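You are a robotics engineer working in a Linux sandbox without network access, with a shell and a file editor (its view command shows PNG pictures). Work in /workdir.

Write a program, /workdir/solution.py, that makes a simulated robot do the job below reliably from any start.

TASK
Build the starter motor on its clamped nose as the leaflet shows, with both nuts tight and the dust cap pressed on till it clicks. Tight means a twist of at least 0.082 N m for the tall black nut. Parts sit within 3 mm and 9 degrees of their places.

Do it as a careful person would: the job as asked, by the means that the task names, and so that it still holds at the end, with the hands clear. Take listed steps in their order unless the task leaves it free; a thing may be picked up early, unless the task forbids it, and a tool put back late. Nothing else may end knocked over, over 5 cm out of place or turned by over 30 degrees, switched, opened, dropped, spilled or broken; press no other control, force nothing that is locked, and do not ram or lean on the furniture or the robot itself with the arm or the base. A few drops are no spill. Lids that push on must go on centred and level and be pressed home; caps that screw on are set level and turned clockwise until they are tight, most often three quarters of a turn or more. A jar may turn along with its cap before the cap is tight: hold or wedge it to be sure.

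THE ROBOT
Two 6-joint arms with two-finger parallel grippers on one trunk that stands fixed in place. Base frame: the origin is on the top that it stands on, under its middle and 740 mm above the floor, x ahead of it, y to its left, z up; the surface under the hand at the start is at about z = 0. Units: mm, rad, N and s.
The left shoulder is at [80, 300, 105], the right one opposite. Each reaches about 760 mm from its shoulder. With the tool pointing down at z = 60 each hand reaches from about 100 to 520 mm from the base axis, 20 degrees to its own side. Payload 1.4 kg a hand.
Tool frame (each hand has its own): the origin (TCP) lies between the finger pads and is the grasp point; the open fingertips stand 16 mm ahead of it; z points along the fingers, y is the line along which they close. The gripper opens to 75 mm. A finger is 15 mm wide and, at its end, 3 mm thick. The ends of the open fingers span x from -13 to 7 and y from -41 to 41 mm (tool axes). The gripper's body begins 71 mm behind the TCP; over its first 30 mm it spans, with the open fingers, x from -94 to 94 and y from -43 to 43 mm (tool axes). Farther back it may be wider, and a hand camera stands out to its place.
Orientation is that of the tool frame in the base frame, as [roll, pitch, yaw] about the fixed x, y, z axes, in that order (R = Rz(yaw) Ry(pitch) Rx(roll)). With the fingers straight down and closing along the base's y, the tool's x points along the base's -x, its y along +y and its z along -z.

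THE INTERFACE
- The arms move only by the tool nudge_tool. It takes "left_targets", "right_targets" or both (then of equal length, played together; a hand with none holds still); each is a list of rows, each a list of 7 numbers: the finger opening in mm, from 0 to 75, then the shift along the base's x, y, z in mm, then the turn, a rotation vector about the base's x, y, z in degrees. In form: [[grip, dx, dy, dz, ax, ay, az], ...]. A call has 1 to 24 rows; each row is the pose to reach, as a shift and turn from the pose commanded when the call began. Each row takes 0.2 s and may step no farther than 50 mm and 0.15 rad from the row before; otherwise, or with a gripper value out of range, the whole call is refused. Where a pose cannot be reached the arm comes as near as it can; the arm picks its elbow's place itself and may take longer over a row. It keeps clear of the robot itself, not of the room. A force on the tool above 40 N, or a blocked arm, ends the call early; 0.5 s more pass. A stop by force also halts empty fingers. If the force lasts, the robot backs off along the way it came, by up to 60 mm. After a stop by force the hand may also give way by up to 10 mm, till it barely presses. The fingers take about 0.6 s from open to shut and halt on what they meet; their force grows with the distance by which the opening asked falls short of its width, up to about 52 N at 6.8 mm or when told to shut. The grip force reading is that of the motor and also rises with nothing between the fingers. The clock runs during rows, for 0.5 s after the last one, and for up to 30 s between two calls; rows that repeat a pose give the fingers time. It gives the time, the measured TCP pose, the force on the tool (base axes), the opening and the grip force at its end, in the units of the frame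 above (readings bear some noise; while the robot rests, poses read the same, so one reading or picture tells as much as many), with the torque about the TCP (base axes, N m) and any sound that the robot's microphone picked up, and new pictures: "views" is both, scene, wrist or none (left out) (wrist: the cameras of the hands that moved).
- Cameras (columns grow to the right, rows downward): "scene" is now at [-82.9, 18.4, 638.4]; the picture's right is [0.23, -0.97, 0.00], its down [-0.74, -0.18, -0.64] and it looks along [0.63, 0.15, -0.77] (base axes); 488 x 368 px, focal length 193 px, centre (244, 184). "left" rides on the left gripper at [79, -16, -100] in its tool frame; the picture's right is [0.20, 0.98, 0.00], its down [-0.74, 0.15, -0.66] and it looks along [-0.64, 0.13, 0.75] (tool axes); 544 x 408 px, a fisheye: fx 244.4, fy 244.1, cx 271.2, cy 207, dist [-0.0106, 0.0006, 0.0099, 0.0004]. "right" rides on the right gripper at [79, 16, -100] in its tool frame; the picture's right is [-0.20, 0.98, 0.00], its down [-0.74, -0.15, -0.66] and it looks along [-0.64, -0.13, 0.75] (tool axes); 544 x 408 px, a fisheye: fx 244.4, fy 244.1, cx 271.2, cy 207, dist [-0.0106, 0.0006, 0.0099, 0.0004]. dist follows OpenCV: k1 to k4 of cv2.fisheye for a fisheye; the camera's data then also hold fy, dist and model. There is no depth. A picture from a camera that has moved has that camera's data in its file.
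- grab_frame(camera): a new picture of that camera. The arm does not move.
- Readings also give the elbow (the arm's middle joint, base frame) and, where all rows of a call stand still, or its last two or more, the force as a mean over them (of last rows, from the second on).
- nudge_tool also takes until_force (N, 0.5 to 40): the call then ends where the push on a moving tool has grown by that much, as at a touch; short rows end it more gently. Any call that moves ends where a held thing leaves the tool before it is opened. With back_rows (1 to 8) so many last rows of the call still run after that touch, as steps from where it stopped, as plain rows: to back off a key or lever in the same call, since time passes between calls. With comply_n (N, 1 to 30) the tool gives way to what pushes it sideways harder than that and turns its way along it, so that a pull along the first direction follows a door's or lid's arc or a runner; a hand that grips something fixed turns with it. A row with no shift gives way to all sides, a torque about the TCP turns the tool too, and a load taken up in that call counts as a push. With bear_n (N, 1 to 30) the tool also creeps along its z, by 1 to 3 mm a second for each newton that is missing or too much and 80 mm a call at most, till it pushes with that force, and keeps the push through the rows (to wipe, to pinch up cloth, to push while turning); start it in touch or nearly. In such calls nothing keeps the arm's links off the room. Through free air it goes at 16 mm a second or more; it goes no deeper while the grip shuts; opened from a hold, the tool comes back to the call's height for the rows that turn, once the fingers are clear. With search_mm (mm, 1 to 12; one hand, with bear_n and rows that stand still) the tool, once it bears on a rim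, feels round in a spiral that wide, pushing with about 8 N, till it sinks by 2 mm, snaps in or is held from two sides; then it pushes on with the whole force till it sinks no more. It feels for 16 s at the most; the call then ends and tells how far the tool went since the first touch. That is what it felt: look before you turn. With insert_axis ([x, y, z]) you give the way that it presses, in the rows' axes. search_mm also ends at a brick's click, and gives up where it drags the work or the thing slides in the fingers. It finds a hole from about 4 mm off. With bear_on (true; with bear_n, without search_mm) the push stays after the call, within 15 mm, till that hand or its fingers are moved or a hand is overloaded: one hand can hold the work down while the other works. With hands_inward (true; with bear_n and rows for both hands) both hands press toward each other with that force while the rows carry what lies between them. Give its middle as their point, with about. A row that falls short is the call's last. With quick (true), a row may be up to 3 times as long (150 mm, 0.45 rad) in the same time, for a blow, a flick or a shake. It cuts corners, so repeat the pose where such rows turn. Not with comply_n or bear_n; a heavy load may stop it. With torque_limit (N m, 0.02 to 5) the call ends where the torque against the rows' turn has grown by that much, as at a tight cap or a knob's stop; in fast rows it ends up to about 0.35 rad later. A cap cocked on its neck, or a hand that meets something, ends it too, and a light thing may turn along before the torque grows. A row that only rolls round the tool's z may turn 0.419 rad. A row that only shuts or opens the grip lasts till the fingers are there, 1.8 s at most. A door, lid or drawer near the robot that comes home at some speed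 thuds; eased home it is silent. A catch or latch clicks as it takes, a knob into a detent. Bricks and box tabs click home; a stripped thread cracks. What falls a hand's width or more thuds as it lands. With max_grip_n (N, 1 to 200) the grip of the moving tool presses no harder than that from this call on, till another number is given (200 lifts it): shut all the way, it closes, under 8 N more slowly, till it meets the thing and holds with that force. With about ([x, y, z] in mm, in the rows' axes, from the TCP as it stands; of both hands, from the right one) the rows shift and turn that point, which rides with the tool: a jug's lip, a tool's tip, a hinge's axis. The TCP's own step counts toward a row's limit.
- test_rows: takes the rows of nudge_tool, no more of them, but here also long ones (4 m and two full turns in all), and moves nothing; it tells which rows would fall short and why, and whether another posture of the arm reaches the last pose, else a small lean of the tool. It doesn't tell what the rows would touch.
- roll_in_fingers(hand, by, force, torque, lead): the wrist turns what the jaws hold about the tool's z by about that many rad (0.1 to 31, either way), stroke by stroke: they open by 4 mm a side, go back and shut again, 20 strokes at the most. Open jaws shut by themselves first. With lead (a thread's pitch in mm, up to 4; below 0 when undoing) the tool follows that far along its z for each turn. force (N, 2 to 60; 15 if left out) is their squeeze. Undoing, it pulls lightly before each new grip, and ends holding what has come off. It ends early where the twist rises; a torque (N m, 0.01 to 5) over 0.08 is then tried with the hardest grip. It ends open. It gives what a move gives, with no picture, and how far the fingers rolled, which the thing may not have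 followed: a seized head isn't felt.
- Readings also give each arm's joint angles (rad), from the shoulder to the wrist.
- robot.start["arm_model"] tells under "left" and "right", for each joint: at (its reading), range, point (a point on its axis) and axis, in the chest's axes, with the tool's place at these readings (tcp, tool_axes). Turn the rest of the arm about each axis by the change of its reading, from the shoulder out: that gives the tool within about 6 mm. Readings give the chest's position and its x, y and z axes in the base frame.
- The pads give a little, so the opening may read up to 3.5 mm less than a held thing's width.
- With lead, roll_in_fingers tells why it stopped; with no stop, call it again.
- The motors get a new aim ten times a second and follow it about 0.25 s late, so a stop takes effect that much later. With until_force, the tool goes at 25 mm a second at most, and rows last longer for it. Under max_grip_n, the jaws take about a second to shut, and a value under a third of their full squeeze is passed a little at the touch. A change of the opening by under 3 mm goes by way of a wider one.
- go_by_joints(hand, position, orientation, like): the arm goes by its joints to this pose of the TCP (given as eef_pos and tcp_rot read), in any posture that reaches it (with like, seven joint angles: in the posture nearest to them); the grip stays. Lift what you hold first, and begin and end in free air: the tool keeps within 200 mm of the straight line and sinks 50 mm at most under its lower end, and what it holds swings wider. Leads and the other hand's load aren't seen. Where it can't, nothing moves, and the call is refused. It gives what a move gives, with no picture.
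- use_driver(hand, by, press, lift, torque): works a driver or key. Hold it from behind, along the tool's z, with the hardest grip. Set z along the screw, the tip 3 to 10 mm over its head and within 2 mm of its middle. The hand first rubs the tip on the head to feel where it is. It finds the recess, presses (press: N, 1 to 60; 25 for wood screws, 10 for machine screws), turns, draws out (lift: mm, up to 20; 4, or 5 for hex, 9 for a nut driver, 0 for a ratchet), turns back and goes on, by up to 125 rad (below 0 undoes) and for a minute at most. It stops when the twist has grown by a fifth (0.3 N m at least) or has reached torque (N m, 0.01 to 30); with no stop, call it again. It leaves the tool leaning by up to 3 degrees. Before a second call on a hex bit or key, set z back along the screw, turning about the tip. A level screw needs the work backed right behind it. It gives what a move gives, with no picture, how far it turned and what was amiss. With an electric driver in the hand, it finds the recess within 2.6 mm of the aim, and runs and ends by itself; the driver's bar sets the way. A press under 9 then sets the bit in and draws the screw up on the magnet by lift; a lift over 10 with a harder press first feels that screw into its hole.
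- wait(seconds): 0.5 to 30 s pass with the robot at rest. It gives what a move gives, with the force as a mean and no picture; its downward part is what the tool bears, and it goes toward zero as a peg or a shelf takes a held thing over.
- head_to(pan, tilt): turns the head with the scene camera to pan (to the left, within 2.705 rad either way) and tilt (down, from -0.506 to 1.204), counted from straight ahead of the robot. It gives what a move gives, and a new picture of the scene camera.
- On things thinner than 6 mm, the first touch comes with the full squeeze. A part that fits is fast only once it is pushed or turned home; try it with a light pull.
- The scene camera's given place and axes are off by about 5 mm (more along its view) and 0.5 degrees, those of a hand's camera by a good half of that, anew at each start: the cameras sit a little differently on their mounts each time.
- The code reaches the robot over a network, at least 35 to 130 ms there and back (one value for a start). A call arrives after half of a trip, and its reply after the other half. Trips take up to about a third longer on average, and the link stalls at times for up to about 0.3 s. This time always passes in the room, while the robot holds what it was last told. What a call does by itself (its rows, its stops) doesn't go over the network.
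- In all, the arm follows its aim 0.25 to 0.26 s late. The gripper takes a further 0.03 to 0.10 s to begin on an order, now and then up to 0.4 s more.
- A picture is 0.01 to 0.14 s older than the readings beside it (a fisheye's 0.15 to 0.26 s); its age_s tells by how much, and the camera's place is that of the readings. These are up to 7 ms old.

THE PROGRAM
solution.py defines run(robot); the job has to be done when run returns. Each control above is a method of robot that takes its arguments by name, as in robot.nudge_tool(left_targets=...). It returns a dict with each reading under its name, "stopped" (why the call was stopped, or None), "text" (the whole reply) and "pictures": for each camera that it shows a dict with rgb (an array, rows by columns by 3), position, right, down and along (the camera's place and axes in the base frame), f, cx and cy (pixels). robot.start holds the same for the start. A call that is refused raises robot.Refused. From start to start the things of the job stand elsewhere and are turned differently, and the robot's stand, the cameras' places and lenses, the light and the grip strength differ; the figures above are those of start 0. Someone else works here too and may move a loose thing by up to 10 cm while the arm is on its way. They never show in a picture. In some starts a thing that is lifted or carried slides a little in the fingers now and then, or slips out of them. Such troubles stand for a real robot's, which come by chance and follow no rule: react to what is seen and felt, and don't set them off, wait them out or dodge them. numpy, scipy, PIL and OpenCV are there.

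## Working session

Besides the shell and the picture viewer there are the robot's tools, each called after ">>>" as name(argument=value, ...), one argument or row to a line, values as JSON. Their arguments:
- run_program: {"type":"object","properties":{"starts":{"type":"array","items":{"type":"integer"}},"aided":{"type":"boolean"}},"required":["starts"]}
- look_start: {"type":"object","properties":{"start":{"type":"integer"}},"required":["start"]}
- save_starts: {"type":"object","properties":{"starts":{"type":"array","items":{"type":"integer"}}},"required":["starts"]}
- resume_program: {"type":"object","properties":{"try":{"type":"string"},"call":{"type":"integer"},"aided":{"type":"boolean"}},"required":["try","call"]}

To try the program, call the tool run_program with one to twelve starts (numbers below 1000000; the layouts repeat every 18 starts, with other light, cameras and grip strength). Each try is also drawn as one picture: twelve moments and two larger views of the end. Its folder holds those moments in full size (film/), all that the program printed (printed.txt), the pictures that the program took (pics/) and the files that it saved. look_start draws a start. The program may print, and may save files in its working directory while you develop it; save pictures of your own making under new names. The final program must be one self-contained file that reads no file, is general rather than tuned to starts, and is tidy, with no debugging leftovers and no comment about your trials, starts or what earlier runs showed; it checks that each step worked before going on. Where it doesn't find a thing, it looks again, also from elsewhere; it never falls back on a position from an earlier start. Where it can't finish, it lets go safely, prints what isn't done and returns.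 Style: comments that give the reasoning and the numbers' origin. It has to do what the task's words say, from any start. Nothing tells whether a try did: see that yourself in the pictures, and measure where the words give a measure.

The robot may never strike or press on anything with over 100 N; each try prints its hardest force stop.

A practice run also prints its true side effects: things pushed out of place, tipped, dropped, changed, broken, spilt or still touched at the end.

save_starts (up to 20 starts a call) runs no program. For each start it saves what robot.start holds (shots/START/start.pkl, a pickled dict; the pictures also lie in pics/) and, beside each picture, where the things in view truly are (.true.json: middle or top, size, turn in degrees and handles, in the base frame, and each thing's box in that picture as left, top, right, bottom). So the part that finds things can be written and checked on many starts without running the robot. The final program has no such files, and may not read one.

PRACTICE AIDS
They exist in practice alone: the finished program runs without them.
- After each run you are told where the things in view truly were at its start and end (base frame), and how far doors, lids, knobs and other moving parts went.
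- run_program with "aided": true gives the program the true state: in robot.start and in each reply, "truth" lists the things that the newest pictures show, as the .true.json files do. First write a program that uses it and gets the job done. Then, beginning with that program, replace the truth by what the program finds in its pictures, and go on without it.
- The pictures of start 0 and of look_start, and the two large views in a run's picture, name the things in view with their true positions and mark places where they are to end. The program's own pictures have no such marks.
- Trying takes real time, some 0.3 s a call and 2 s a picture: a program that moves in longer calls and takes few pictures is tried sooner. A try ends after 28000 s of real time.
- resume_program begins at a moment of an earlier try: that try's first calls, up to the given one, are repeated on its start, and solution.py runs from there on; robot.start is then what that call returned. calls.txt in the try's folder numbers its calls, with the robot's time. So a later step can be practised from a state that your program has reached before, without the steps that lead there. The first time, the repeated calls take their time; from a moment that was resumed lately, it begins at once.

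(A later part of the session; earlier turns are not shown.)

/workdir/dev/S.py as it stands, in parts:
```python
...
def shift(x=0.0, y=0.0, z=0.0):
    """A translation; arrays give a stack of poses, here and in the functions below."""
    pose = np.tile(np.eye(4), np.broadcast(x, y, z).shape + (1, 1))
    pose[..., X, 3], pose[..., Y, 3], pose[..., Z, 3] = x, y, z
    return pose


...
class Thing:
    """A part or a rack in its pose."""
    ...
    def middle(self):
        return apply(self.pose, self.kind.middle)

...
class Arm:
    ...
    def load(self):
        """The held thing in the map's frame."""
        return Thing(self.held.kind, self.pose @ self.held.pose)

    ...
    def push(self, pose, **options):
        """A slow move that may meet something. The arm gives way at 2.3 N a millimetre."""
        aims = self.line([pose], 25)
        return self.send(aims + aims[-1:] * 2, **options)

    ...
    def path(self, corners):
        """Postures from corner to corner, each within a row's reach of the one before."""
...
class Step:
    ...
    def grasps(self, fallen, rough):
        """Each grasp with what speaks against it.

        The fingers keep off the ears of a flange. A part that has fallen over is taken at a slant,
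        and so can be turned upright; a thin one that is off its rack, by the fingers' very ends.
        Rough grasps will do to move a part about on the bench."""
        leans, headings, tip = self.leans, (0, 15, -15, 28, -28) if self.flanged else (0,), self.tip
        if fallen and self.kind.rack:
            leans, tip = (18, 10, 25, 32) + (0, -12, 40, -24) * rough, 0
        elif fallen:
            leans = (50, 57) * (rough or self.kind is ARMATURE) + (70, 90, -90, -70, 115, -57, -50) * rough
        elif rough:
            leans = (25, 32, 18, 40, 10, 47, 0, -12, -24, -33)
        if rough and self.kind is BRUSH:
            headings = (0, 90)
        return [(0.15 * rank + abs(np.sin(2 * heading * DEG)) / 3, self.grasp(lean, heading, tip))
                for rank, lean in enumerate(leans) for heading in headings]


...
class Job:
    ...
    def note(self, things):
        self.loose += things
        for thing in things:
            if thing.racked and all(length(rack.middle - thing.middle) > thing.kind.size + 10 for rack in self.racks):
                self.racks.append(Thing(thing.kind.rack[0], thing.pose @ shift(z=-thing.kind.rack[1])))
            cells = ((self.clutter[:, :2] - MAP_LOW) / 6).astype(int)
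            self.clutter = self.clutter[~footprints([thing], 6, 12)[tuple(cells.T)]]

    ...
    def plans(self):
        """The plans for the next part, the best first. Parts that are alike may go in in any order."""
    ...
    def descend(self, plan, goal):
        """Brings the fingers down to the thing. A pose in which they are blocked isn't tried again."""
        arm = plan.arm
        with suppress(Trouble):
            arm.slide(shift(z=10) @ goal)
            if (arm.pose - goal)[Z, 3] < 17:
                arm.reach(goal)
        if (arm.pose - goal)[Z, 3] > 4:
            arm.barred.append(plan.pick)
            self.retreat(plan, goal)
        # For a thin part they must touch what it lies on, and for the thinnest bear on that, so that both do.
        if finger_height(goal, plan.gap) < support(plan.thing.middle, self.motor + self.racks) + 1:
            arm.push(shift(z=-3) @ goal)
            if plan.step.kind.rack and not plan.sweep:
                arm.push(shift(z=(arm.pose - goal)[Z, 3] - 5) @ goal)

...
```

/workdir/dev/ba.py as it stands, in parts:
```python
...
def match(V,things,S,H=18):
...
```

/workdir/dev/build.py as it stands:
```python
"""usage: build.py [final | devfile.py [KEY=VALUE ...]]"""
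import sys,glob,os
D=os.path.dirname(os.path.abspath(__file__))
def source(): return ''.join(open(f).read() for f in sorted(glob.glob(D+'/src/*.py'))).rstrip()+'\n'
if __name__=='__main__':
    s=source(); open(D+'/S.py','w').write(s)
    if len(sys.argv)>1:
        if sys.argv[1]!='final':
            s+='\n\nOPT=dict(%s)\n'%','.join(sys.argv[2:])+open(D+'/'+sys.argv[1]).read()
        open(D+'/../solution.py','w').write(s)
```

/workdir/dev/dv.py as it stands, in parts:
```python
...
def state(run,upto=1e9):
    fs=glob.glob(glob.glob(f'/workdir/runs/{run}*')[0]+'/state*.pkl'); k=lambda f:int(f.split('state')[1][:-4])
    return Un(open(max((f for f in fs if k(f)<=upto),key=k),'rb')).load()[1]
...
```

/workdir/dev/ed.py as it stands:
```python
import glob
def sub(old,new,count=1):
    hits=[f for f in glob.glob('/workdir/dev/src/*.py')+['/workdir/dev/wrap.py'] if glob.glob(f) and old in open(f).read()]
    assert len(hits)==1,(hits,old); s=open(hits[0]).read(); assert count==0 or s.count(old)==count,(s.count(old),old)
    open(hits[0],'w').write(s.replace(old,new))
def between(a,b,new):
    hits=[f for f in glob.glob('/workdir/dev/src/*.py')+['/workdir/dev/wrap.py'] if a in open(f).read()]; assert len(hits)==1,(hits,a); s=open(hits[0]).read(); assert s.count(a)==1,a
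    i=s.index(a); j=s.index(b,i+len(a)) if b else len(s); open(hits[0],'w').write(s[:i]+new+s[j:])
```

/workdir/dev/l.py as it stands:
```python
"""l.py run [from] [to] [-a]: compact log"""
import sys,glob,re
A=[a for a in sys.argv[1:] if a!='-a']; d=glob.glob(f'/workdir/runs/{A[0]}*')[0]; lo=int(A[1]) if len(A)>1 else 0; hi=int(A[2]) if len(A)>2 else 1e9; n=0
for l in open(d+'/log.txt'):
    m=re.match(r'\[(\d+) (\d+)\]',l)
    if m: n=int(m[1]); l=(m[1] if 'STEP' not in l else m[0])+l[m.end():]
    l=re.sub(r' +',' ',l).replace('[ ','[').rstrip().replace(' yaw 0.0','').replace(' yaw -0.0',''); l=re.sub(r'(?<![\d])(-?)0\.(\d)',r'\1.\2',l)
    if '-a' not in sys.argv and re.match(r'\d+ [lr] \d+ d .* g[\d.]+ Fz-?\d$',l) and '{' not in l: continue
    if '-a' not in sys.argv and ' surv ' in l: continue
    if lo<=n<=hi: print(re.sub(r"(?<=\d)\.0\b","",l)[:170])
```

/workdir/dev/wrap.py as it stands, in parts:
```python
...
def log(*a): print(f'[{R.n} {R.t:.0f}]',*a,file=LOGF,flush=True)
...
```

```bash
cd /workdir/dev; export OMP_NUM_THREADS=1; python l.py 054_start210 0 780 2>/dev/null | cut -c1-170 | grep -v "BARRED\|rival" | head -40; wc -l ../tmp/mc1.txt; grep -E "NONE|lay.*lay|sweep" ../tmp/mc1.txt | cut -c1-150
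```

```text
[345 0] STEP 7 carbon brush cpu 0
349 plan 5 left cost 2.6 lean 32 skew
354 like [395.8 -150.1 7.4] [1.4 -.5 .0] 1 L50 s50 p96
359 load [2.8 .4 .8] [-.0 .0 -.3] s38
362 line_up m1.3/42 [-4.9 -1.6 27.2]
364 line_up m.5/42 [-2.4 1.6 9.4]
366 line_up m1/41 [-1.4 1.4 9.6]
368 line_up m.2/42 [-.3 -1 9.7]
370 peck m1.1/40 [2.4 -1.4 5.1]
373 line_up m1.4/40 [-3.5 -.1 25]
375 line_up m2/40 [-.9 1.4 11.9]
377 line_up m.2/40 [1 -.0 11.6]
379 line_up m.2/42 [-.2 -.7 10]
381 peck m1.1/41 [.3 -.2 2.2]
383 sink m.9/42 [2.2 .8 1.8]
387 g m1/39
387 SEAT ok s31
[387 441] STEP 8 carbon brush cpu 4
401 plan 8 left cost 2.5 lean 47 RELAY [267 39 7.4]
405 like [495 16.6 7.4] [1.2 .7 .0] 2 L44 s44 p96
410 load [1.6 .5 .4] [.0 -.1 .5] s37
[417 475] STEP 8 carbon brush cpu 10
419 plan 8 left cost 1.1 lean 18
423 like [266 38.4 7.4] [-1 -.6 .0] 0 L57 s57 p96
429 load [1.2 -.2 .3] [.0 .2 .4] s49
433 line_up m1.5/34 [5.3 .1 26.8]
435 line_up m1.1/36 [1.7 -1.4 11.3]
437 line_up m.8/35 [-.2 .3 9.3]
439 peck m.9/36 [.3 -.1 2.4]
441 sink m.8/34 [.4 -.1 1.1]
444 g m.4/35
444 SEAT ok s20
[444 504] STEP 9 red thrust washer cpu 12
444 END cpu 12
252 ../tmp/mc1.txt
052_start221 516 small blue bearing [466.0  -5.0  11.0] yaw99 L d53 ['lay4.9', 'relay2.1', 'home0.1'] 15s
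051_start201 114 large black bearing [206.0  31.0  13.0] yaw108 L d3 ['lay4.1', 'relay2.6', 'home0.9'] 15s
041_start173 253 carbon brush [ 158.0 -157.0    4.0] yaw-162 L d4 ['sweep1.6'] 22s
051_start212 407 carbon brush [ 319.0 -237.0    6.0] yaw139 L d40 ['lay5.2', 'relay3.8', 'home1.8'] 12s
051_start207 425 carbon brush [ 561.0 -168.0    4.0] yaw68 L d1 ['NONE'] 5s
052_start229 276 carbon brush [272.0 -46.0   4.0] yaw151 L d1 ['sweep1.7'] 5s
041_start164 1004 orange dust cap [466.0 -89.0  16.0] yaw70 L d59 ['lay3.2', 'relay1.3', 'home0.2'] 10s
041_start173 225 carbon brush [247.0 281.0   6.0] yaw17 L d4 ['lay5.9', 'relay2.8', 'home0.8'] 7s
041_start175 246 brown brush plate [488.0 -16.0   4.0] yaw109  d3 ['NONE'] 16s
041_start177 612 tall black nut [ 390.0 -164.0    7.0] yaw-42 L d49 ['lay4.7', 'lay4.5', 'lay4.5', 'lay4.5'] 13s
051_start204 684 tall black nut [396.0  21.0   7.0] yaw-138 L d1 ['NONE'] 124s
052_start229 303 carbon brush [342.0 -75.0   4.0] yaw133 L d23 ['lay5.3', 'relay3.6', 'home1.6'] 5s
041_start169 356 carbon brush [ 641.0 -132.0    4.0] yaw-31 L d1 ['NONE'] 2s
051_start206 502 tall black nut [444.0   1.0   7.0] yaw-101 L d75 ['lay4.7', 'relay2.8', 'home0.4'] 7s
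051_start212 335 brown brush plate [546.0 298.0   4.0] yaw-18  d1 ['NONE'] 20s
041_start178 439 carbon brush [282.0  49.0   4.0] yaw117 L d6 ['lay5.4', 'relay3.5', 'home1.4'] 8s
041_start178 532 carbon brush [515.0 -28.0   6.0] yaw-153 L d7 ['lay6.5', 'relay4.1', 'home2.1'] 4s
052_start213 596 tall black nut [ 302.0 -177.0    7.0] yaw-62 L d8 ['lay4.5', 'lay4.1', 'lay4.1', 'lay4.1'] 17s
052_start216 142 starter armature [493.0 220.0  19.0] yaw82 L d1 ['NONE'] 30s
052_start225 450 carbon brush [158.0  77.0   4.0] yaw-155 L d7 ['lay5.0', 'relay3.8', 'home1.8'] 5s
051_start211 238 carbon brush [300.0 100.0   6.0] yaw-101 L d2 ['lay5.7', 'relay2.8', 'home0.8'] 7s
041_start173 84 large black bearing [177.0 139.0  13.0] yaw-61 L d17 ['lay4.2', 'relay3.1', 'home0.9'] 17s
052_start209 625 tall black nut [ 630.0 -209.0    6.0] yaw142  d7 ['NONE'] 1s
051_start206 224 carbon brush [467.0  15.0   6.0] yaw90 L d5 ['sweep1.0'] 6s
052_start214 330 carbon brush [521.0 -67.0   4.0] yaw-169 L d3 ['NONE'] 15s
041_start173 967 orange dust cap [ 422.0 -355.0   16.0] yaw163 L d0 ['lay3.3', 'relay1.5', 'home0.2'] 9s
041_start177 342 carbon brush [443.0  18.0   4.0] yaw-23 L d29 ['lay5.5', 'lay5.0', 'lay5.0', 'lay5.0'] 20s
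052_start224 228 carbon brush [471.0  26.0   6.0] yaw173 L d7 ['lay6.6', 'relay3.5', 'home1.4'] 8s
041_start172 84 large black bearing [528.0 169.0  13.0] yaw61 L d7 ['lay5.1', 'relay2.5', 'home0.9'] 13s
051_start202 260 carbon brush [ 304.0 -112.0    6.0] yaw-113 L d3 ['lay5.5', 'lay5.0', 'lay5.0', 'lay5.0'] 22s
051_start211 84 large black bearing [286.0  74.0  13.0] yaw81 L d2 ['lay4.6', 'relay2.7', 'home0.8'] 14s
051_start205 1092 orange dust cap [513.0  31.0  16.0] yaw120 L d6 ['lay4.7', 'relay1.7', 'home0.2'] 8s
051_start202 294 carbon brush [370.0 -82.0   6.0] yaw-21 L d28 ['lay5.3', 'lay5.0', 'lay5.0', 'lay5.0'] 21s
051_start215 665 small blue bearing [ 228.0 -240.0   11.0] yaw-100 L d16 ['lay3.6', 'relay2.2', 'home0.1'] 18s
051_start207 425 carbon brush [ 519.0 -144.0    6.0] yaw156 L d3 ['NONE'] 23s
052_start209 427 small blue bearing [ 405.0 -205.0   11.0] yaw54 L d6 ['lay3.8', 'relay1.9', 'home0.1'] 9s
041_start177 612 tall black nut [ 454.0 -140.0    7.0] yaw66 L d53 ['lay4.7', 'relay2.6', 'home0.4'] 5s
052_start209 270 carbon brush [ 291.0 -352.0    6.0] yaw-149 L d7 ['lay4.5', 'relay3.1', 'home1.2'] 6s
052_start209 675 tall black nut [ 601.0 -204.0    6.0] yaw-96  d2 ['NONE'] 3s
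052_start213 325 carbon brush [512.0  52.0   4.0] yaw125 L d7 ['NONE'] 19s
041_start166 306 carbon brush [411.0 -59.0   4.0] yaw-123 L d8 ['sweep1.3'] 4s
051_start200 356 carbon brush [ 91.0 295.0   4.0] yaw18 L d1 ['NONE'] 10s
052_start221 335 carbon brush [306.0 -46.0   6.0] yaw167 L d2 ['NONE'] 105s
052_start216 84 large black bearing [165.0  14.0  13.0] yaw-19 L d77 ['lay4.2', 'relay2.7', 'home0.9'] 11s
052_start224 313 carbon brush [517.0 293.0   7.0] yaw153  d2 ['NONE'] 55s
041_start177 612 tall black nut [ 462.0 -140.0    7.0] yaw67 L d47 ['lay4.8', 'relay2.6', 'home0.4'] 4s
041_start162 340 carbon brush [ 533.0 -128.0    4.0] yaw133 L d8 ['lay5.8', 'lay5.0', 'lay5.0', 'lay5.0'] 13s
052_start208 364 carbon brush [268.0  20.0   6.0] yaw91 L d6 ['lay4.5', 'relay2.9', 'home0.8'] 7s
041_start173 317 carbon brush [ 231.0 -285.0    6.0] yaw98 L d51 ['lay5.4', 'relay3.8', 'home1.9'] 5s
051_start202 323 carbon brush [434.0 -61.0   6.0] yaw-155 L d7 ['sweep0.9'] 9s
052_start225 378 carbon brush [ 433.0 -228.0    6.0] yaw-13 L d3 ['lay5.6', 'relay3.8', 'home1.6'] 5s
041_start162 84 large black bearing [141.0   8.0  13.0] yaw-16 L d87 ['lay4.0', 'relay2.6', 'home0.9'] 13s
041_start173 285 carbon brush [ 149.0 -159.0    4.0] yaw176 L d8 ['lay8.0', 'relay3.7', 'home1.7'] 5s
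052_start214 330 carbon brush [433.0 -38.0   4.0] yaw163 L d1 ['lay5.8', 'lay5.3', 'lay5.2', 'lay5.2'] 22s
041_start177 288 carbon brush [522.0  41.0   6.0] yaw-118 L d2 ['NONE'] 15s
051_start205 550 small blue bearing [ 613.0 -134.0   11.0] yaw27 L d1 ['lay8.1', 'relay2.0', 'home0.1'] 9s
051_start206 224 carbon brush [449.0   1.0   6.0] yaw11 L d1 ['sweep1.7'] 6s
052_start208 442 carbon brush [ 280.0 -294.0    4.0] yaw-85 L d43 ['lay5.0', 'relay3.6', 'home1.6'] 4s
051_start207 1098 orange dust cap [ 637.0 -258.0   16.0] yaw43 L d1 ['lay3.6', 'relay1.4', 'home0.2'] 10s
```

```bash
cd /workdir/dev; export OMP_NUM_THREADS=1; pkill -f t29.py; cat > e1.py <<'E'
from ed import *
sub('''leans = (50, 57) *''','''leans = (51, 57) *''')
sub('''            arm.push(shift(z=-3) @ goal)
''','''            if (arm.pose - goal)[Z, 3] < 2:
                arm.push(shift(z=-3) @ goal)
''')
E
python e1.py; python build.py wrap.py views=1; cat > t30.py <<'E'
from dv import *
import time,sys
for f in sorted(glob.glob('/workdir/tmp/none_*.pkl')):
    run,n,pose=pickle.load(open(f,'rb'))
    if not any(a in f for a in sys.argv[1:]): continue
    J=state(run,n); J.misses=0; J.permitted=lambda p:True; kind=J.to_do[0].kind
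    J.loose=[t for t in J.loose if t.kind is not kind]; t=Thing(kind,pose); J.note([t]); seq=[]; t0=time.time()
    for k in range(4):
        P=J.plans()
        if not P: seq.append('NONE'); break
        p=P[0]; seq.append(('sweep' if p.sweep else 'home' if not p.stopover else 'lay' if p.stopover.lying else 'relay')+'%.1f'%p.cost)
        if k and seq[-1][:3]=='lay': seq[-1]+=str([round(float(q.cost),1) for q in P if not q.stopover.lying])+str(p.thing.middle)
        if not p.stopover: break
        J.loose.remove(p.thing); J.loose.append(p.stopover)
    print(run,n,kind.name,t.middle.round(),'L'*t.lying,seq,'%.0fs'%(time.time()-t0),flush=True)
E
python t30.py 177_612 213_596 177_342 202_260 202_294 162_340 214_330 | cut -c1-260
```

```text
041_start162 340 carbon brush [ 533.0 -128.0    4.0] L ['lay5.5', 'relay3.6', 'home1.8'] 4s
041_start177 342 carbon brush [443.0  18.0   4.0] L ['lay5.2', 'relay3.3', 'home1.6'] 5s
041_start177 612 tall black nut [ 390.0 -164.0    7.0] L ['lay5.4', 'relay3.8', 'home0.4'] 5s
051_start202 260 carbon brush [ 304.0 -112.0    6.0] L ['lay5.2', 'relay3.2', 'home1.5'] 7s
051_start202 294 carbon brush [370.0 -82.0   6.0] L ['relay7.6', 'home1.5'] 3s
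052_start213 596 tall black nut [ 302.0 -177.0    7.0] L ['lay5.2', 'relay3.4', 'home0.4'] 9s
052_start214 330 carbon brush [433.0 -38.0   4.0] L ['lay5.6', 'relay3.5', 'home1.6'] 5s
```

```bash
cd /workdir/dev; export OMP_NUM_THREADS=1; python - <<'E'
import glob,re,os
for d in sorted(glob.glob('/workdir/runs/0[3-9]*')):
    run=os.path.basename(d)
    if run[:3] not in ('035','036','039','041','051','052') or run=='052_start210': continue
    out=[]
    for i,blk in enumerate(open(d+'/log.txt').read().split('STEP')[1:]):
        name=re.match(r' (\d+) (.*) cpu',blk)
        for m in re.findall(r'PRINT Trying again: (.*)',blk): out.append('%d/%s:%s'%(i,name[1],m[-24:]))
    if out: print(run,*out[:5],sep=' | ')
E
grep -n "drop" wrap.py | cut -c1-260
```

```text
035_start19 | 1/1:the right arm fell short
035_start24 | 0/0:ack bearing to its place | 5/4:the right arm fell short | 6/4:the left arm fell short | 14/8:brush isn't where it was | 18/11:d the small blue bearing
036_start110 | 3/2:rter armature isn't home | 7/5:passed its limit at 48 N | 13/10:cover isn't where it was
036_start112 | 15/14:k nut isn't where it was
036_start113 | 6/5:carbon brush won't go in | 12/10: is beyond the right arm | 13/10:oy end cover won't go in
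036_start115 | 11/8: carbon brush has turned | 14/10:e is beyond the left arm
036_start118 | 15/13:ed the steel stud washer
039_start127 | 2/1:the right arm fell short
039_start129 | 1/0:ack bearing to its place | 2/0:aring isn't where it was | 3/0:aring isn't where it was | 4/0:aring isn't where it was | 8/2:held thing left the tool
039_start132 | 5/4:the left arm fell short | 13/8:brush isn't where it was
039_start139 | 13/11:lue bearing to its place | 14/11:lue bearing to its place | 15/11:lue bearing to its place | 16/11:lue bearing to its place | 20/13: stud washer won't go in
039_start140 | 2/1:the left arm fell short | 4/1:the green starter gasket | 5/1:asket isn't where it was | 12/7:carbon brush won't go in | 24/16:t cap isn't where it was
041_start162 | 1/0:aring isn't where it was
041_start164 | 5/4:ate has left the fingers | 6/4:held thing left the tool
041_start166 | 4/3:t can isn't where it was
041_start169 | 3/2:ure has left the fingers | 4/2:held thing left the tool | 7/4:held thing left the tool | 14/8: carbon brush has turned
041_start172 | 6/5:brush isn't where it was
041_start174 | 2/1:held thing left the tool | 3/1:rter gasket to its place | 4/1:rter gasket to its place | 5/1:rter gasket to its place | 6/1:rter gasket to its place
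041_start175 | 4/3:sed the black magnet can | 5/3:t can isn't where it was
041_start178 | 3/2:held thing left the tool | 5/2:ter armature won't go in | 8/4:plate isn't where it was
051_start199 | 2/1:the green starter gasket
051_start201 | 8/6:brush isn't where it was
051_start203 | 1/0:held thing left the tool | 6/3:sed the black magnet can | 7/3:t can isn't where it was
051_start205 | 11/8: carbon brush has turned
051_start211 | 6/5:brush isn't where it was | 10/8: carbon brush isn't home
051_start212 | 3/1:he left arm finds no way | 4/1:the green starter gasket | 12/7:carbon brush won't go in | 24/16:t cap isn't where it was
051_start215 | 1/0:aring isn't where it was
052_start208 | 1/0:lack bearing won't go in | 14/11:aring isn't where it was
052_start213 | 10/8: carbon brush has turned
052_start214 | 6/5:brush isn't where it was
052_start216 | 10/8:brush isn't where it was
052_start217 | 2/1:the green starter gasket
052_start224 | 17/15:k nut isn't where it was
052_start230 | 3/1:he left arm finds no way | 4/1:the green starter gasket | 12/7:held thing left the tool | 15/8:arbon brush to its place | 16/8:arbon brush to its place
68:    G0=Arm.glide; dropped=Counter(); rng=np.random.default_rng(int(abs(sum(R.start['left_wrist_force'])*1000+sum(R.start['left_eef_pos'])*10)))
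70:        if arm.held and share>.6 and len(aims)>6 and any(w in arm.held.kind.name for w in OPT.get('drop',())) and dropped[arm.held.kind]<OPT.get('times',1):
71:            dropped[arm.held.kind]+=1; k=rng.integers(0,min(len(aims)-1,OPT.get('rows',5))); g=arm.grip
73:            log('   DROP',arm.load.middle); arm.set_grip(arm.width+8); arm.set_grip(g); raise Trouble('test drop')
113:    globals()['print']=lambda *a,**k:PRINT(*a,**k) if k else (log('PRINT',*a),'test drop' in a[0] or PRINT(R.n,a[0].replace('Trying again: the ','')[-70:]))
```

```bash
cd /workdir/dev; export OMP_NUM_THREADS=1; python build.py wrap.py views=1 "drop=('brush','nut','bearing','cap','cover')" rows=8 most=12; (nohup timeout 2400 python t29.py 2 > ../tmp/mc2.txt 2>&1 &)
```

```text
(no output)
```

>>> run_program(
  starts=[240,241,242,243,245,247,249,250,252,254],
)

```text
start 240: the program ran to its end; ended at 1920 s after 1617 calls; force stops 0; side effects: none; picture: runs/055_start240/film.png
truly, at the start (base frame, mm): large black bearing middle [433.0, -30.0, 5.0], turned 128.0 degrees; green starter gasket middle [310.0, 299.0, 12.0], turned -89.0 degrees; starter armature middle [265.0, 22.0, 54.0], turned 137.0 degrees; black magnet can middle [508.0, 319.0, 25.0], turned -65.0 degrees; brown brush plate middle [107.0, 148.0, 5.0], turned 35.0 degrees; carbon brush middle [415.0, -239.0, 8.0], turned 141.0 degrees; carbon brush middle [492.0, 74.0, 8.0], turned 64.0 degrees; carbon brush middle [360.0, 110.0, 8.0], turned 8.0 degrees; carbon brush middle [319.0, -270.0, 8.0], turned 104.0 degrees; red thrust washer middle [281.0, -102.0, 15.0], turned -117.0 degrees; alloy end cover middle [433.0, -144.0, 14.0], turned -150.0 degrees; small blue bearing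 middle [498.0, -315.0, 5.0], turned -30.0 degrees; steel stud washer middle [260.0, -141.0, 15.0], turned -117.0 degrees; steel stud washer middle [240.0, -180.0, 15.0], turned -117.0 degrees; tall black nut middle [431.0, 97.0, 6.0], turned 149.0 degrees; tall black nut middle [326.0, 120.0, 6.0], turned 128.0 degrees
truly, at the end (base frame, mm): green starter gasket middle [348.0, 30.0, 51.0], turned -90.0 degrees; starter armature middle [348.0, 30.0, 86.0], turned 154.0 degrees; black magnet can middle [349.0, 30.0, 77.0], turned -128.0 degrees; brown brush plate middle [349.0, 30.0, 106.0], turned -90.0 degrees; alloy end cover middle [349.0, 30.0, 118.0], turned -90.0 degrees; small blue bearing middle [348.0, 30.0, 132.0], turned 14.0 degrees; steel stud washer middle [349.0, -6.0, 129.0], turned -107.0 degrees; steel stud washer middle [349.0, 66.0, 129.0], turned -83.0 degrees; tall black nut middle [348.0, -6.0, 135.0], turned 111.0 degrees; tall black nut middle [348.0, 66.0, 135.0], turned 87.0 degrees; orange dust cap middle [349.0, 30.0, 135.0], turned 141.0 degrees; copper lighting coil middle [263.0, -360.0, 15.0], turned 174.0 degrees; green charging coil middle [263.0, -430.0, 15.0], turned -177.0 degrees; copper lighting coil middle [323.0, -395.0, 15.0], turned 177.0 degrees; gasket rest middle [310.0, 299.0, 6.0], turned -89.0 degrees; green charging coil middle [323.0, -465.0, 15.0], turned -173.0 degrees
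281 fingers missed the brown brush plate
422 fingers missed the brown brush plate
832 alloy end cover isn't where it was
1615 The motor is built.

start 241: the program ran to its end; ended at 3225 s after 2980 calls; force stops 0; side effects: none; picture: runs/055_start241/film.png
truly, at the start (base frame, mm): large black bearing middle [240.0, 158.0, 5.0], turned -173.0 degrees; green starter gasket middle [248.0, 273.0, 12.0], turned -89.0 degrees; starter armature middle [480.0, 83.0, 54.0], turned 150.0 degrees; black magnet can middle [444.0, 292.0, 25.0], turned -163.0 degrees; brown brush plate middle [478.0, 191.0, 5.0], turned -79.0 degrees; carbon brush middle [420.0, -195.0, 8.0], turned 133.0 degrees; carbon brush middle [596.0, -242.0, 8.0], turned 106.0 degrees; carbon brush middle [410.0, 13.0, 8.0], turned 166.0 degrees; carbon brush middle [264.0, 102.0, 8.0], turned 81.0 degrees; red thrust washer middle [258.0, -144.0, 15.0], turned -85.0 degrees; alloy end cover middle [424.0, -121.0, 14.0], turned -88.0 degrees; steel stud washer middle [262.0, -188.0, 15.0], turned -85.0 degrees; steel stud washer middle [266.0, -231.0, 15.0], turned -85.0 degrees; tall black nut middle [478.0, -78.0, 6.0], turned -31.0 degrees; tall black nut middle [447.0, 4.0, 6.0], turned 148.0 degrees; orange dust cap middle [495.0, -26.0, 7.0], turned 169.0 degrees
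truly, at the end (base frame, mm): green starter gasket middle [348.0, 30.0, 51.0], turned -90.0 degrees; black magnet can middle [348.0, 30.0, 77.0], turned 46.0 degrees; brown brush plate middle [348.0, 30.0, 106.0], turned -90.0 degrees; alloy end cover middle [348.0, 30.0, 118.0], turned -90.0 degrees; small blue bearing middle [349.0, 30.0, 132.0], turned 30.0 degrees; steel stud washer middle [347.0, 66.0, 129.0], turned -115.0 degrees; tall black nut middle [348.0, 66.0, 135.0], turned 121.0 degrees; orange dust cap middle [259.0, 17.0, 7.0], turned -47.0 degrees; pegged washer holder middle [263.0, -187.0, 9.0], turned -85.0 degrees; armature holder middle [378.0, 185.0, 16.0], turned -90.0 degrees; gasket rest middle [248.0, 273.0, 6.0], turned -89.0 degrees; starter leaflet middle [634.0, 69.0, 133.0], turned -90.0 degrees; copper lighting coil middle [263.0, -360.0, 15.0], turned 174.0 degrees; copper lighting coil middle [323.0, -395.0, 15.0], turned 177.0 degrees; green charging coil middle [263.0, -430.0, 15.0], turned -177.0 degrees
170 ing again: stopped in row 10 (left hand): the held thing left the tool
275 ing again: stopped in row 11 (left hand): the held thing left the tool
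310 ying again: stopped in row 9 (left hand): the held thing left the tool
643 carbon brush has turned
1093 tall black nut has turned
1724 orange dust cap won't go in
1861 orange dust cap won't go in
1996 orange dust cap won't go in
2135 orange dust cap won't go in
2279 orange dust cap won't go in
2423 orange dust cap won't go in
2561 orange dust cap won't go in
2690 orange dust cap won't go in
2833 orange dust cap won't go in
2972 orange dust cap won't go in

start 242: the program ran to its end; ended at 1251 s after 1016 calls; force stops 3, the hardest at 42 N; side effects: none; picture: runs/055_start242/film.png
truly, at the start (base frame, mm): large black bearing middle [200.0, 485.0, 5.0], turned -14.0 degrees; green starter gasket middle [268.0, 558.0, 12.0], turned -90.0 degrees; starter armature middle [431.0, 170.0, 54.0], turned -50.0 degrees; black magnet can middle [108.0, 535.0, 25.0], turned 50.0 degrees; brown brush plate middle [198.0, 383.0, 5.0], turned -41.0 degrees; carbon brush middle [499.0, 41.0, 8.0], turned 136.0 degrees; carbon brush middle [464.0, 309.0, 8.0], turned 2.0 degrees; carbon brush middle [274.0, 383.0, 8.0], turned 159.0 degrees; red thrust washer middle [352.0, 127.0, 15.0], turned -94.0 degrees; alloy end cover middle [125.0, 163.0, 14.0], turned 65.0 degrees; small blue bearing middle [420.0, 89.0, 5.0], turned 54.0 degrees; steel stud washer middle [350.0, 83.0, 15.0], turned -94.0 degrees; steel stud washer middle [347.0, 39.0, 15.0], turned -94.0 degrees; tall black nut middle [285.0, 480.0, 6.0], turned 51.0 degrees; tall black nut middle [452.0, 21.0, 6.0], turned 138.0 degrees; orange dust cap middle [322.0, 193.0, 7.0], turned 112.0 degrees
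truly, at the end (base frame, mm): green starter gasket middle [348.0, 330.0, 51.0], turned -90.0 degrees; starter armature middle [348.0, 330.0, 86.0], turned 40.0 degrees; black magnet can middle [348.0, 330.0, 77.0], turned 33.0 degrees; brown brush plate middle [348.0, 330.0, 107.0], turned -90.0 degrees; carbon brush middle [336.0, 342.0, 113.0], turned 133.0 degrees; carbon brush middle [336.0, 318.0, 113.0], turned 44.0 degrees; alloy end cover middle [166.0, -39.0, 14.0], turned -69.0 degrees; small blue bearing middle [420.0, 89.0, 5.0], turned 54.0 degrees; tall black nut middle [285.0, 480.0, 6.0], turned 51.0 degrees; tall black nut middle [452.0, 21.0, 6.0], turned 138.0 degrees; orange dust cap middle [322.0, 193.0, 7.0], turned 112.0 degrees; cream source coil middle [264.0, -200.0, 18.0], turned -176.0 degrees; green charging coil middle [323.0, -165.0, 15.0], turned -173.0 degrees; green charging coil middle [263.0, -130.0, 15.0], turned -177.0 degrees; armature holder middle [378.0, 485.0, 16.0], turned -90.0 degrees; gasket rest middle [268.0, 558.0, 6.0], turned -90.0 degrees
361 carbon brush isn't where it was
522 fingers missed the carbon brush
553 fingers missed the carbon brush
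1014  tall black nut, tall black nut, orange dust cap, tightening the nuts.

start 243: the program ran to its end; ended at 2889 s after 2586 calls; force stops 0; side effects: none; picture: runs/055_start243/film.png
truly, at the start (base frame, mm): large black bearing middle [255.0, 177.0, 5.0], turned 150.0 degrees; green starter gasket middle [158.0, 158.0, 12.0], turned -103.0 degrees; starter armature middle [408.0, 39.0, 19.0], turned -49.0 degrees; black magnet can middle [555.0, 316.0, 25.0], turned 161.0 degrees; brown brush plate middle [495.0, -6.0, 5.0], turned -114.0 degrees; carbon brush middle [305.0, -190.0, 8.0], turned 153.0 degrees; carbon brush middle [373.0, -101.0, 8.0], turned 40.0 degrees; carbon brush middle [501.0, -183.0, 8.0], turned -16.0 degrees; carbon brush middle [256.0, -74.0, 8.0], turned 139.0 degrees; red thrust washer middle [412.0, -155.0, 15.0], turned -87.0 degrees; alloy end cover middle [149.0, 24.0, 14.0], turned -128.0 degrees; small blue bearing middle [498.0, -270.0, 5.0], turned 142.0 degrees; steel stud washer middle [414.0, -199.0, 15.0], turned -87.0 degrees; steel stud washer middle [417.0, -243.0, 15.0], turned -87.0 degrees; tall black nut middle [303.0, -116.0, 6.0], turned -72.0 degrees; tall black nut middle [307.0, -255.0, 6.0], turned 69.0 degrees
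truly, at the end (base frame, mm): green starter gasket middle [348.0, 30.0, 51.0], turned -90.0 degrees; black magnet can middle [348.0, 30.0, 77.0], turned 105.0 degrees; brown brush plate middle [348.0, 30.0, 106.0], turned -90.0 degrees; alloy end cover middle [348.0, 30.0, 118.0], turned -90.0 degrees; orange dust cap middle [262.0, 20.0, 7.0], turned -61.0 degrees; gasket rest middle [158.0, 158.0, 6.0], turned -103.0 degrees; armature holder middle [378.0, 185.0, 16.0], turned -90.0 degrees; pegged washer holder middle [414.0, -199.0, 9.0], turned -87.0 degrees; starter leaflet middle [632.0, 30.0, 133.0], turned -90.0 degrees; copper lighting coil middle [263.0, -360.0, 15.0], turned 174.0 degrees; copper lighting coil middle [323.0, -395.0, 15.0], turned 177.0 degrees
1437 orange dust cap won't go in
1580 orange dust cap won't go in
1596 orange dust cap isn't where it was
1756 orange dust cap won't go in
1888 orange dust cap won't go in
2024 orange dust cap won't go in
2156 orange dust cap won't go in
2301 orange dust cap won't go in
2444 orange dust cap won't go in
2578 orange dust cap won't go in

start 245: the program ran to its end; ended at 4867 s after 1655 calls; force stops 0; side effects: none; picture: runs/055_start245/film.png
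truly, at the start (base frame, mm): large black bearing middle [139.0, 169.0, 5.0], turned 48.0 degrees; green starter gasket middle [281.0, 284.0, 12.0], turned -69.0 degrees; starter armature middle [186.0, -13.0, 54.0], turned 102.0 degrees; black magnet can middle [461.0, 163.0, 25.0], turned 106.0 degrees; brown brush plate middle [252.0, 124.0, 5.0], turned -177.0 degrees; carbon brush middle [350.0, 268.0, 8.0], turned 21.0 degrees; carbon brush middle [238.0, -308.0, 8.0], turned -79.0 degrees; carbon brush middle [471.0, -218.0, 8.0], turned 47.0 degrees; red thrust washer middle [324.0, -108.0, 15.0], turned -93.0 degrees; alloy end cover middle [198.0, -147.0, 14.0], turned -24.0 degrees; small blue bearing middle [392.0, -183.0, 5.0], turned 87.0 degrees; steel stud washer middle [322.0, -152.0, 15.0], turned -93.0 degrees; steel stud washer middle [319.0, -196.0, 15.0], turned -93.0 degrees; tall black nut middle [407.0, -228.0, 6.0], turned -32.0 degrees; tall black nut middle [612.0, -248.0, 6.0], turned -166.0 degrees; orange dust cap middle [366.0, -315.0, 7.0], turned -91.0 degrees
truly, at the end (base frame, mm): large black bearing middle [121.0, 91.0, 13.0], turned 29.0 degrees; green starter gasket middle [281.0, 284.0, 12.0], turned -69.0 degrees; starter armature middle [186.0, -13.0, 54.0], turned 102.0 degrees; black magnet can middle [461.0, 163.0, 25.0], turned 106.0 degrees; brown brush plate middle [252.0, 124.0, 5.0], turned -177.0 degrees; carbon brush middle [350.0, 268.0, 8.0], turned 21.0 degrees; carbon brush middle [238.0, -308.0, 8.0], turned -79.0 degrees; carbon brush middle [119.0, -177.0, 8.0], turned 77.0 degrees; carbon brush middle [471.0, -218.0, 8.0], turned 47.0 degrees; red thrust washer middle [324.0, -108.0, 15.0],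 turned -93.0 degrees; alloy end cover middle [198.0, -147.0, 14.0], turned -24.0 degrees; small blue bearing middle [392.0, -183.0, 5.0], turned 87.0 degrees; steel stud washer middle [322.0, -152.0, 15.0], turned -93.0 degrees; steel stud washer middle [319.0, -196.0, 15.0], turned -93.0 degrees; tall black nut middle [407.0, -228.0, 6.0], turned -32.0 degrees; tall black nut middle [612.0, -248.0, 6.0], turned -166.0 degrees
460 Trying again: no hand can bring the large black bearing to its place
703 Trying again: no hand can bring the large black bearing to its place
915 Trying again: no hand can bring the large black bearing to its place
1126 Trying again: no hand can bring the large black bearing to its place
1387 Trying again: no hand can bring the large black bearing to its place
1655 Trying again: no hand can bring the large black bearing to its place

start 247: the program ran to its end; ended at 1171 s after 997 calls; force stops 0; side effects: none; picture: runs/055_start247/film.png
truly, at the start (base frame, mm): large black bearing middle [249.0, 48.0, 5.0], turned 40.0 degrees; green starter gasket middle [272.0, 253.0, 12.0], turned -111.0 degrees; starter armature middle [402.0, 305.0, 54.0], turned 18.0 degrees; black magnet can middle [531.0, 361.0, 25.0], turned 134.0 degrees; brown brush plate middle [457.0, 17.0, 5.0], turned 96.0 degrees; carbon brush middle [313.0, 137.0, 8.0], turned -163.0 degrees; carbon brush middle [384.0, -311.0, 8.0], turned -55.0 degrees; carbon brush middle [292.0, -55.0, 8.0], turned -151.0 degrees; carbon brush middle [332.0, -120.0, 8.0], turned -149.0 degrees; alloy end cover middle [436.0, -103.0, 14.0], turned -76.0 degrees; small blue bearing middle [175.0, -324.0, 5.0], turned 112.0 degrees; tall black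 nut middle [334.0, -233.0, 6.0], turned 92.0 degrees; orange dust cap middle [397.0, -193.0, 7.0], turned 122.0 degrees; armature holder middle [378.0, 185.0, 16.0], turned -90.0 degrees; copper lighting coil middle [323.0, -395.0, 15.0], turned 177.0 degrees; five-pole core middle [435.0, -426.0, 6.0], turned -76.0 degrees
truly, at the end (base frame, mm): green starter gasket middle [348.0, 31.0, 51.0], turned 90.0 degrees; black magnet can middle [348.0, 30.0, 77.0], turned 74.0 degrees; brown brush plate middle [348.0, 30.0, 107.0], turned -90.0 degrees; alloy end cover middle [441.0, -99.0, 14.0], turned -44.0 degrees; small blue bearing middle [175.0, -324.0, 5.0], turned 112.0 degrees; tall black nut middle [334.0, -233.0, 6.0], turned 92.0 degrees; orange dust cap middle [397.0, -193.0, 7.0], turned 122.0 degrees; copper lighting coil middle [263.0, -360.0, 15.0], turned 174.0 degrees; green charging coil middle [263.0, -430.0, 15.0], turned -177.0 degrees; copper lighting coil middle [323.0, -395.0, 15.0], turned 177.0 degrees; gasket rest middle [272.0, 253.0, 6.0], turned -111.0 degrees; cream source coil middle [264.0, -500.0, 18.0], turned -176.0 degrees; green charging coil middle [323.0, -465.0, 15.0], turned -173.0 degrees; pegged washer holder middle [209.0, -166.0, 9.0], turned -104.0 degrees; armature holder middle [378.0, 185.0, 16.0], turned -90.0 degrees; five-pole core middle [435.0, -426.0, 6.0], turned -76.0 degrees
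90 large black bearing isn't where it was
995  tall black nut, tall black nut, orange dust cap, tightening the nuts.

start 249: the program ran to its end; ended at 1861 s after 1383 calls; force stops 0; side effects: none; picture: runs/055_start249/film.png
truly, at the start (base frame, mm): large black bearing middle [334.0, -78.0, 5.0], turned -129.0 degrees; green starter gasket middle [298.0, 288.0, 12.0], turned -60.0 degrees; starter armature middle [378.0, 89.0, 60.0], turned -118.0 degrees; black magnet can middle [267.0, 174.0, 25.0], turned -74.0 degrees; brown brush plate middle [451.0, 279.0, 5.0], turned -98.0 degrees; carbon brush middle [479.0, 36.0, 8.0], turned 98.0 degrees; carbon brush middle [442.0, 162.0, 8.0], turned 132.0 degrees; carbon brush middle [325.0, -238.0, 8.0], turned 119.0 degrees; carbon brush middle [380.0, -170.0, 8.0], turned 154.0 degrees; alloy end cover middle [199.0, 56.0, 14.0], turned -140.0 degrees; small blue bearing middle [495.0, -286.0, 5.0], turned 25.0 degrees; steel stud washer middle [257.0, -149.0, 15.0], turned -68.0 degrees; steel stud washer middle [273.0, -189.0, 15.0], turned -68.0 degrees; tall black nut middle [425.0, -180.0, 6.0], turned 27.0 degrees; tall black nut middle [346.0, -199.0, 6.0], turned -117.0 degrees; orange dust cap middle [382.0, -249.0, 7.0], turned -154.0 degrees
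truly, at the end (base frame, mm): green starter gasket middle [348.0, 30.0, 51.0], turned -90.0 degrees; starter armature middle [348.0, 30.0, 86.0], turned -74.0 degrees; black magnet can middle [348.0, 30.0, 77.0], turned -77.0 degrees; brown brush plate middle [348.0, 30.0, 106.0], turned -90.0 degrees; alloy end cover middle [348.0, 30.0, 118.0], turned -90.0 degrees; small blue bearing middle [348.0, 30.0, 132.0], turned 83.0 degrees; steel stud washer middle [347.0, 66.0, 129.0], turned -27.0 degrees; steel stud washer middle [347.0, -6.0, 129.0], turned -58.0 degrees; tall black nut middle [348.0, -6.0, 135.0], turned 27.0 degrees; tall black nut middle [348.0, 66.0, 135.0], turned 170.0 degrees; orange dust cap middle [348.0, 30.0, 135.0], turned -125.0 degrees; copper lighting coil middle [263.0, -360.0, 15.0], turned 174.0 degrees; green charging coil middle [263.0, -430.0, 15.0], turned -177.0 degrees; copper lighting coil middle [323.0, -395.0, 15.0], turned 177.0 degrees; gasket rest middle [298.0, 288.0, 6.0], turned -60.0 degrees; green charging coil middle [323.0, -465.0, 15.0], turned -173.0 degrees
234 black magnet can isn't where it was
509 carbon brush has turned
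1381 The motor is built.

start 250: the program ran to its end; ended at 3044 s after 2687 calls; force stops 0; side effects: none; picture: runs/055_start250/film.png
truly, at the start (base frame, mm): large black bearing middle [330.0, -96.0, 5.0], turned -161.0 degrees; green starter gasket middle [262.0, 256.0, 12.0], turned -98.0 degrees; starter armature middle [484.0, 198.0, 54.0], turned 131.0 degrees; black magnet can middle [268.0, 136.0, 25.0], turned -82.0 degrees; brown brush plate middle [372.0, 303.0, 5.0], turned -25.0 degrees; carbon brush middle [266.0, 36.0, 8.0], turned 156.0 degrees; carbon brush middle [483.0, -17.0, 8.0], turned 9.0 degrees; carbon brush middle [359.0, -187.0, 8.0], turned -175.0 degrees; alloy end cover middle [496.0, -257.0, 14.0], turned -144.0 degrees; small blue bearing middle [432.0, -47.0, 5.0], turned 110.0 degrees; tall black nut middle [377.0, 120.0, 6.0], turned -15.0 degrees; orange dust cap middle [318.0, -151.0, 7.0], turned -77.0 degrees; armature holder middle [378.0, 185.0, 16.0], turned -90.0 degrees; copper lighting coil middle [323.0, -395.0, 15.0], turned 177.0 degrees; five-pole core middle [435.0, -426.0, 6.0], turned -76.0 degrees; copper lighting coil middle [263.0, -360.0, 15.0], turned 174.0 degrees
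truly, at the end (base frame, mm): green starter gasket middle [348.0, 31.0, 51.0], turned -90.0 degrees; black magnet can middle [348.0, 30.0, 77.0], turned -68.0 degrees; brown brush plate middle [349.0, 30.0, 106.0], turned -90.0 degrees; alloy end cover middle [349.0, 30.0, 118.0], turned -90.0 degrees; steel stud washer middle [349.0, 66.0, 129.0], turned -64.0 degrees; tall black nut middle [348.0, 66.0, 135.0], turned -34.0 degrees; orange dust cap middle [250.0, 16.0, 7.0], turned 106.0 degrees; pegged washer holder middle [206.0, -115.0, 9.0], turned -76.0 degrees; armature holder middle [378.0, 185.0, 16.0], turned -90.0 degrees; gasket rest middle [262.0, 256.0, 6.0], turned -98.0 degrees; copper lighting coil middle [263.0, -360.0, 15.0], turned 174.0 degrees; starter leaflet middle [632.0, 30.0, 133.0], turned -90.0 degrees; copper lighting coil middle [323.0, -395.0, 15.0], turned 177.0 degrees; green charging coil middle [263.0, -430.0, 15.0], turned -177.0 degrees
1446 orange dust cap won't go in
1588 orange dust cap won't go in
1723 orange dust cap won't go in
1867 orange dust cap won't go in
2000 orange dust cap won't go in
2137 orange dust cap won't go in
2262 orange dust cap won't go in
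2396 orange dust cap won't go in
2540 orange dust cap won't go in
2679 orange dust cap won't go in

start 252: the program ran to its end; ended at 2447 s after 1915 calls; force stops 0; side effects: none; picture: runs/055_start252/film.png
truly, at the start (base frame, mm): large black bearing middle [139.0, 47.0, 5.0], turned 107.0 degrees; green starter gasket middle [299.0, 285.0, 12.0], turned -53.0 degrees; starter armature middle [449.0, 260.0, 54.0], turned -116.0 degrees; black magnet can middle [179.0, 196.0, 25.0], turned -141.0 degrees; brown brush plate middle [285.0, 155.0, 5.0], turned -111.0 degrees; carbon brush middle [530.0, -155.0, 8.0], turned -92.0 degrees; carbon brush middle [506.0, -309.0, 8.0], turned -94.0 degrees; alloy end cover middle [383.0, -115.0, 14.0], turned 37.0 degrees; small blue bearing middle [459.0, -254.0, 5.0], turned 140.0 degrees; steel stud washer middle [258.0, -92.0, 15.0], turned -62.0 degrees; steel stud washer middle [278.0, -131.0, 15.0], turned -62.0 degrees; tall black nut middle [404.0, 111.0, 6.0], turned -113.0 degrees; tall black nut middle [594.0, -311.0, 6.0], turned -128.0 degrees; orange dust cap middle [303.0, -259.0, 7.0], turned -56.0 degrees; armature holder middle [378.0, 185.0, 16.0], turned -90.0 degrees; gasket rest middle [299.0, 285.0, 6.0], turned -53.0 degrees
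truly, at the end (base frame, mm): green starter gasket middle [348.0, 30.0, 51.0], turned -90.0 degrees; starter armature middle [348.0, 30.0, 86.0], turned 174.0 degrees; black magnet can middle [349.0, 30.0, 77.0], turned -142.0 degrees; brown brush plate middle [348.0, 30.0, 107.0], turned -89.0 degrees; alloy end cover middle [348.0, 30.0, 119.0], turned 90.0 degrees; small blue bearing middle [348.0, 30.0, 133.0], turned -58.0 degrees; steel stud washer middle [348.0, 66.0, 129.0], turned -33.0 degrees; steel stud washer middle [348.0, -6.0, 129.0], turned -47.0 degrees; tall black nut middle [348.0, 66.0, 141.0], turned -122.0 degrees; tall black nut middle [720.0, -323.0, 6.0], turned -97.0 degrees; orange dust cap middle [303.0, -259.0, 7.0], turned -56.0 degrees; pegged washer holder middle [258.0, -92.0, 9.0], turned -62.0 degrees; armature holder middle [378.0, 185.0, 16.0], turned -90.0 degrees; gasket rest middle [299.0, 285.0, 6.0], turned -53.0 degrees; starter leaflet middle [595.0, 100.0, 133.0], turned -89.0 degrees; copper lighting coil middle [263.0, -360.0, 15.0], turned 174.0 degrees
92 large black bearing isn't where it was
226 starter armature has left the fingers
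228 ying again: stopped in row 1 (left hand): the held thing left the tool
977 Trying again: no hand can bring the tall black nut to its place
1068 Trying again: no hand can bring the tall black nut to its place
1159 Trying again: no hand can bring the tall black nut to its place
1250 Trying again: no hand can bring the tall black nut to its place
1341 Trying again: no hand can bring the tall black nut to its place
1432 Trying again: no hand can bring the tall black nut to its place
1523 Trying again: no hand can bring the tall black nut to its place
1614 Trying again: no hand can bring the tall black nut to its place
1705 Trying again: no hand can bring the tall black nut to its place
1796 Trying again: no hand can bring the tall black nut to its place
1887 Trying again: no hand can bring the tall black nut to its place
1915 Trying again: no hand can bring the tall black nut to its place

start 254: the program ran to its end; ended at 6469 s after 3653 calls; force stops 0; side effects: sm bearing on the floor; picture: runs/055_start254/film.png
truly, at the start (base frame, mm): large black bearing middle [449.0, 161.0, 5.0], turned 49.0 degrees; green starter gasket middle [257.0, 391.0, 12.0], turned -106.0 degrees; starter armature middle [275.0, 264.0, 54.0], turned -108.0 degrees; black magnet can middle [167.0, 180.0, 25.0], turned 177.0 degrees; brown brush plate middle [471.0, 285.0, 5.0], turned 95.0 degrees; carbon brush middle [345.0, -117.0, 8.0], turned -34.0 degrees; carbon brush middle [322.0, 290.0, 8.0], turned -176.0 degrees; carbon brush middle [352.0, 26.0, 8.0], turned 58.0 degrees; alloy end cover middle [240.0, 78.0, 14.0], turned -83.0 degrees; small blue bearing middle [489.0, 45.0, 5.0], turned 124.0 degrees; steel stud washer middle [278.0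, -53.0, 15.0], turned -113.0 degrees; tall black nut middle [389.0, -188.0, 6.0], turned -75.0 degrees; tall black nut middle [307.0, -226.0, 6.0], turned 122.0 degrees; orange dust cap middle [469.0, -112.0, 7.0], turned 109.0 degrees; armature holder middle [378.0, 285.0, 16.0], turned -90.0 degrees; five-pole core middle [435.0, -326.0, 6.0], turned -76.0 degrees
truly, at the end (base frame, mm): green starter gasket middle [257.0, 391.0, 12.0], turned -106.0 degrees; starter armature middle [275.0, 264.0, 54.0], turned -108.0 degrees; black magnet can middle [167.0, 180.0, 25.0], turned 177.0 degrees; brown brush plate middle [471.0, 285.0, 5.0], turned 95.0 degrees; carbon brush middle [198.0, 287.0, 8.0], turned -122.0 degrees; carbon brush middle [345.0, -117.0, 8.0], turned -34.0 degrees; carbon brush middle [322.0, 290.0, 8.0], turned -176.0 degrees; alloy end cover middle [240.0, 78.0, 14.0], turned -83.0 degrees; small blue bearing middle [489.0, 45.0, 5.0], turned 124.0 degrees; tall black nut middle [389.0, -188.0, 6.0], turned -75.0 degrees; tall black nut middle [307.0, -226.0, 6.0], turned 122.0 degrees; orange dust cap middle [469.0, -112.0, 7.0], turned 109.0 degrees; green charging coil middle [263.0, -330.0, 15.0], turned -177.0 degrees; cream source coil middle [264.0, -400.0, 18.0], turned -176.0 degrees; gasket rest middle [257.0, 391.0, 6.0], turned -106.0 degrees; copper lighting coil middle [263.0, -260.0, 15.0], turned 174.0 degrees
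516 Trying again: no hand can bring the large black bearing to its place
924 Trying again: no hand can bring the large black bearing to its place
1318 Trying again: no hand can bring the large black bearing to its place
1712 Trying again: no hand can bring the large black bearing to its place
2089 Trying again: no hand can bring the large black bearing to its place
2467 Trying again: no hand can bring the large black bearing to its place
2489 Trying again: no hand can bring the large black bearing to its place
2882 Trying again: no hand can bring the large black bearing to its place
3249 Trying again: no hand can bring the large black bearing to its place
3653 Trying again: no hand can bring the large black bearing to its place
```

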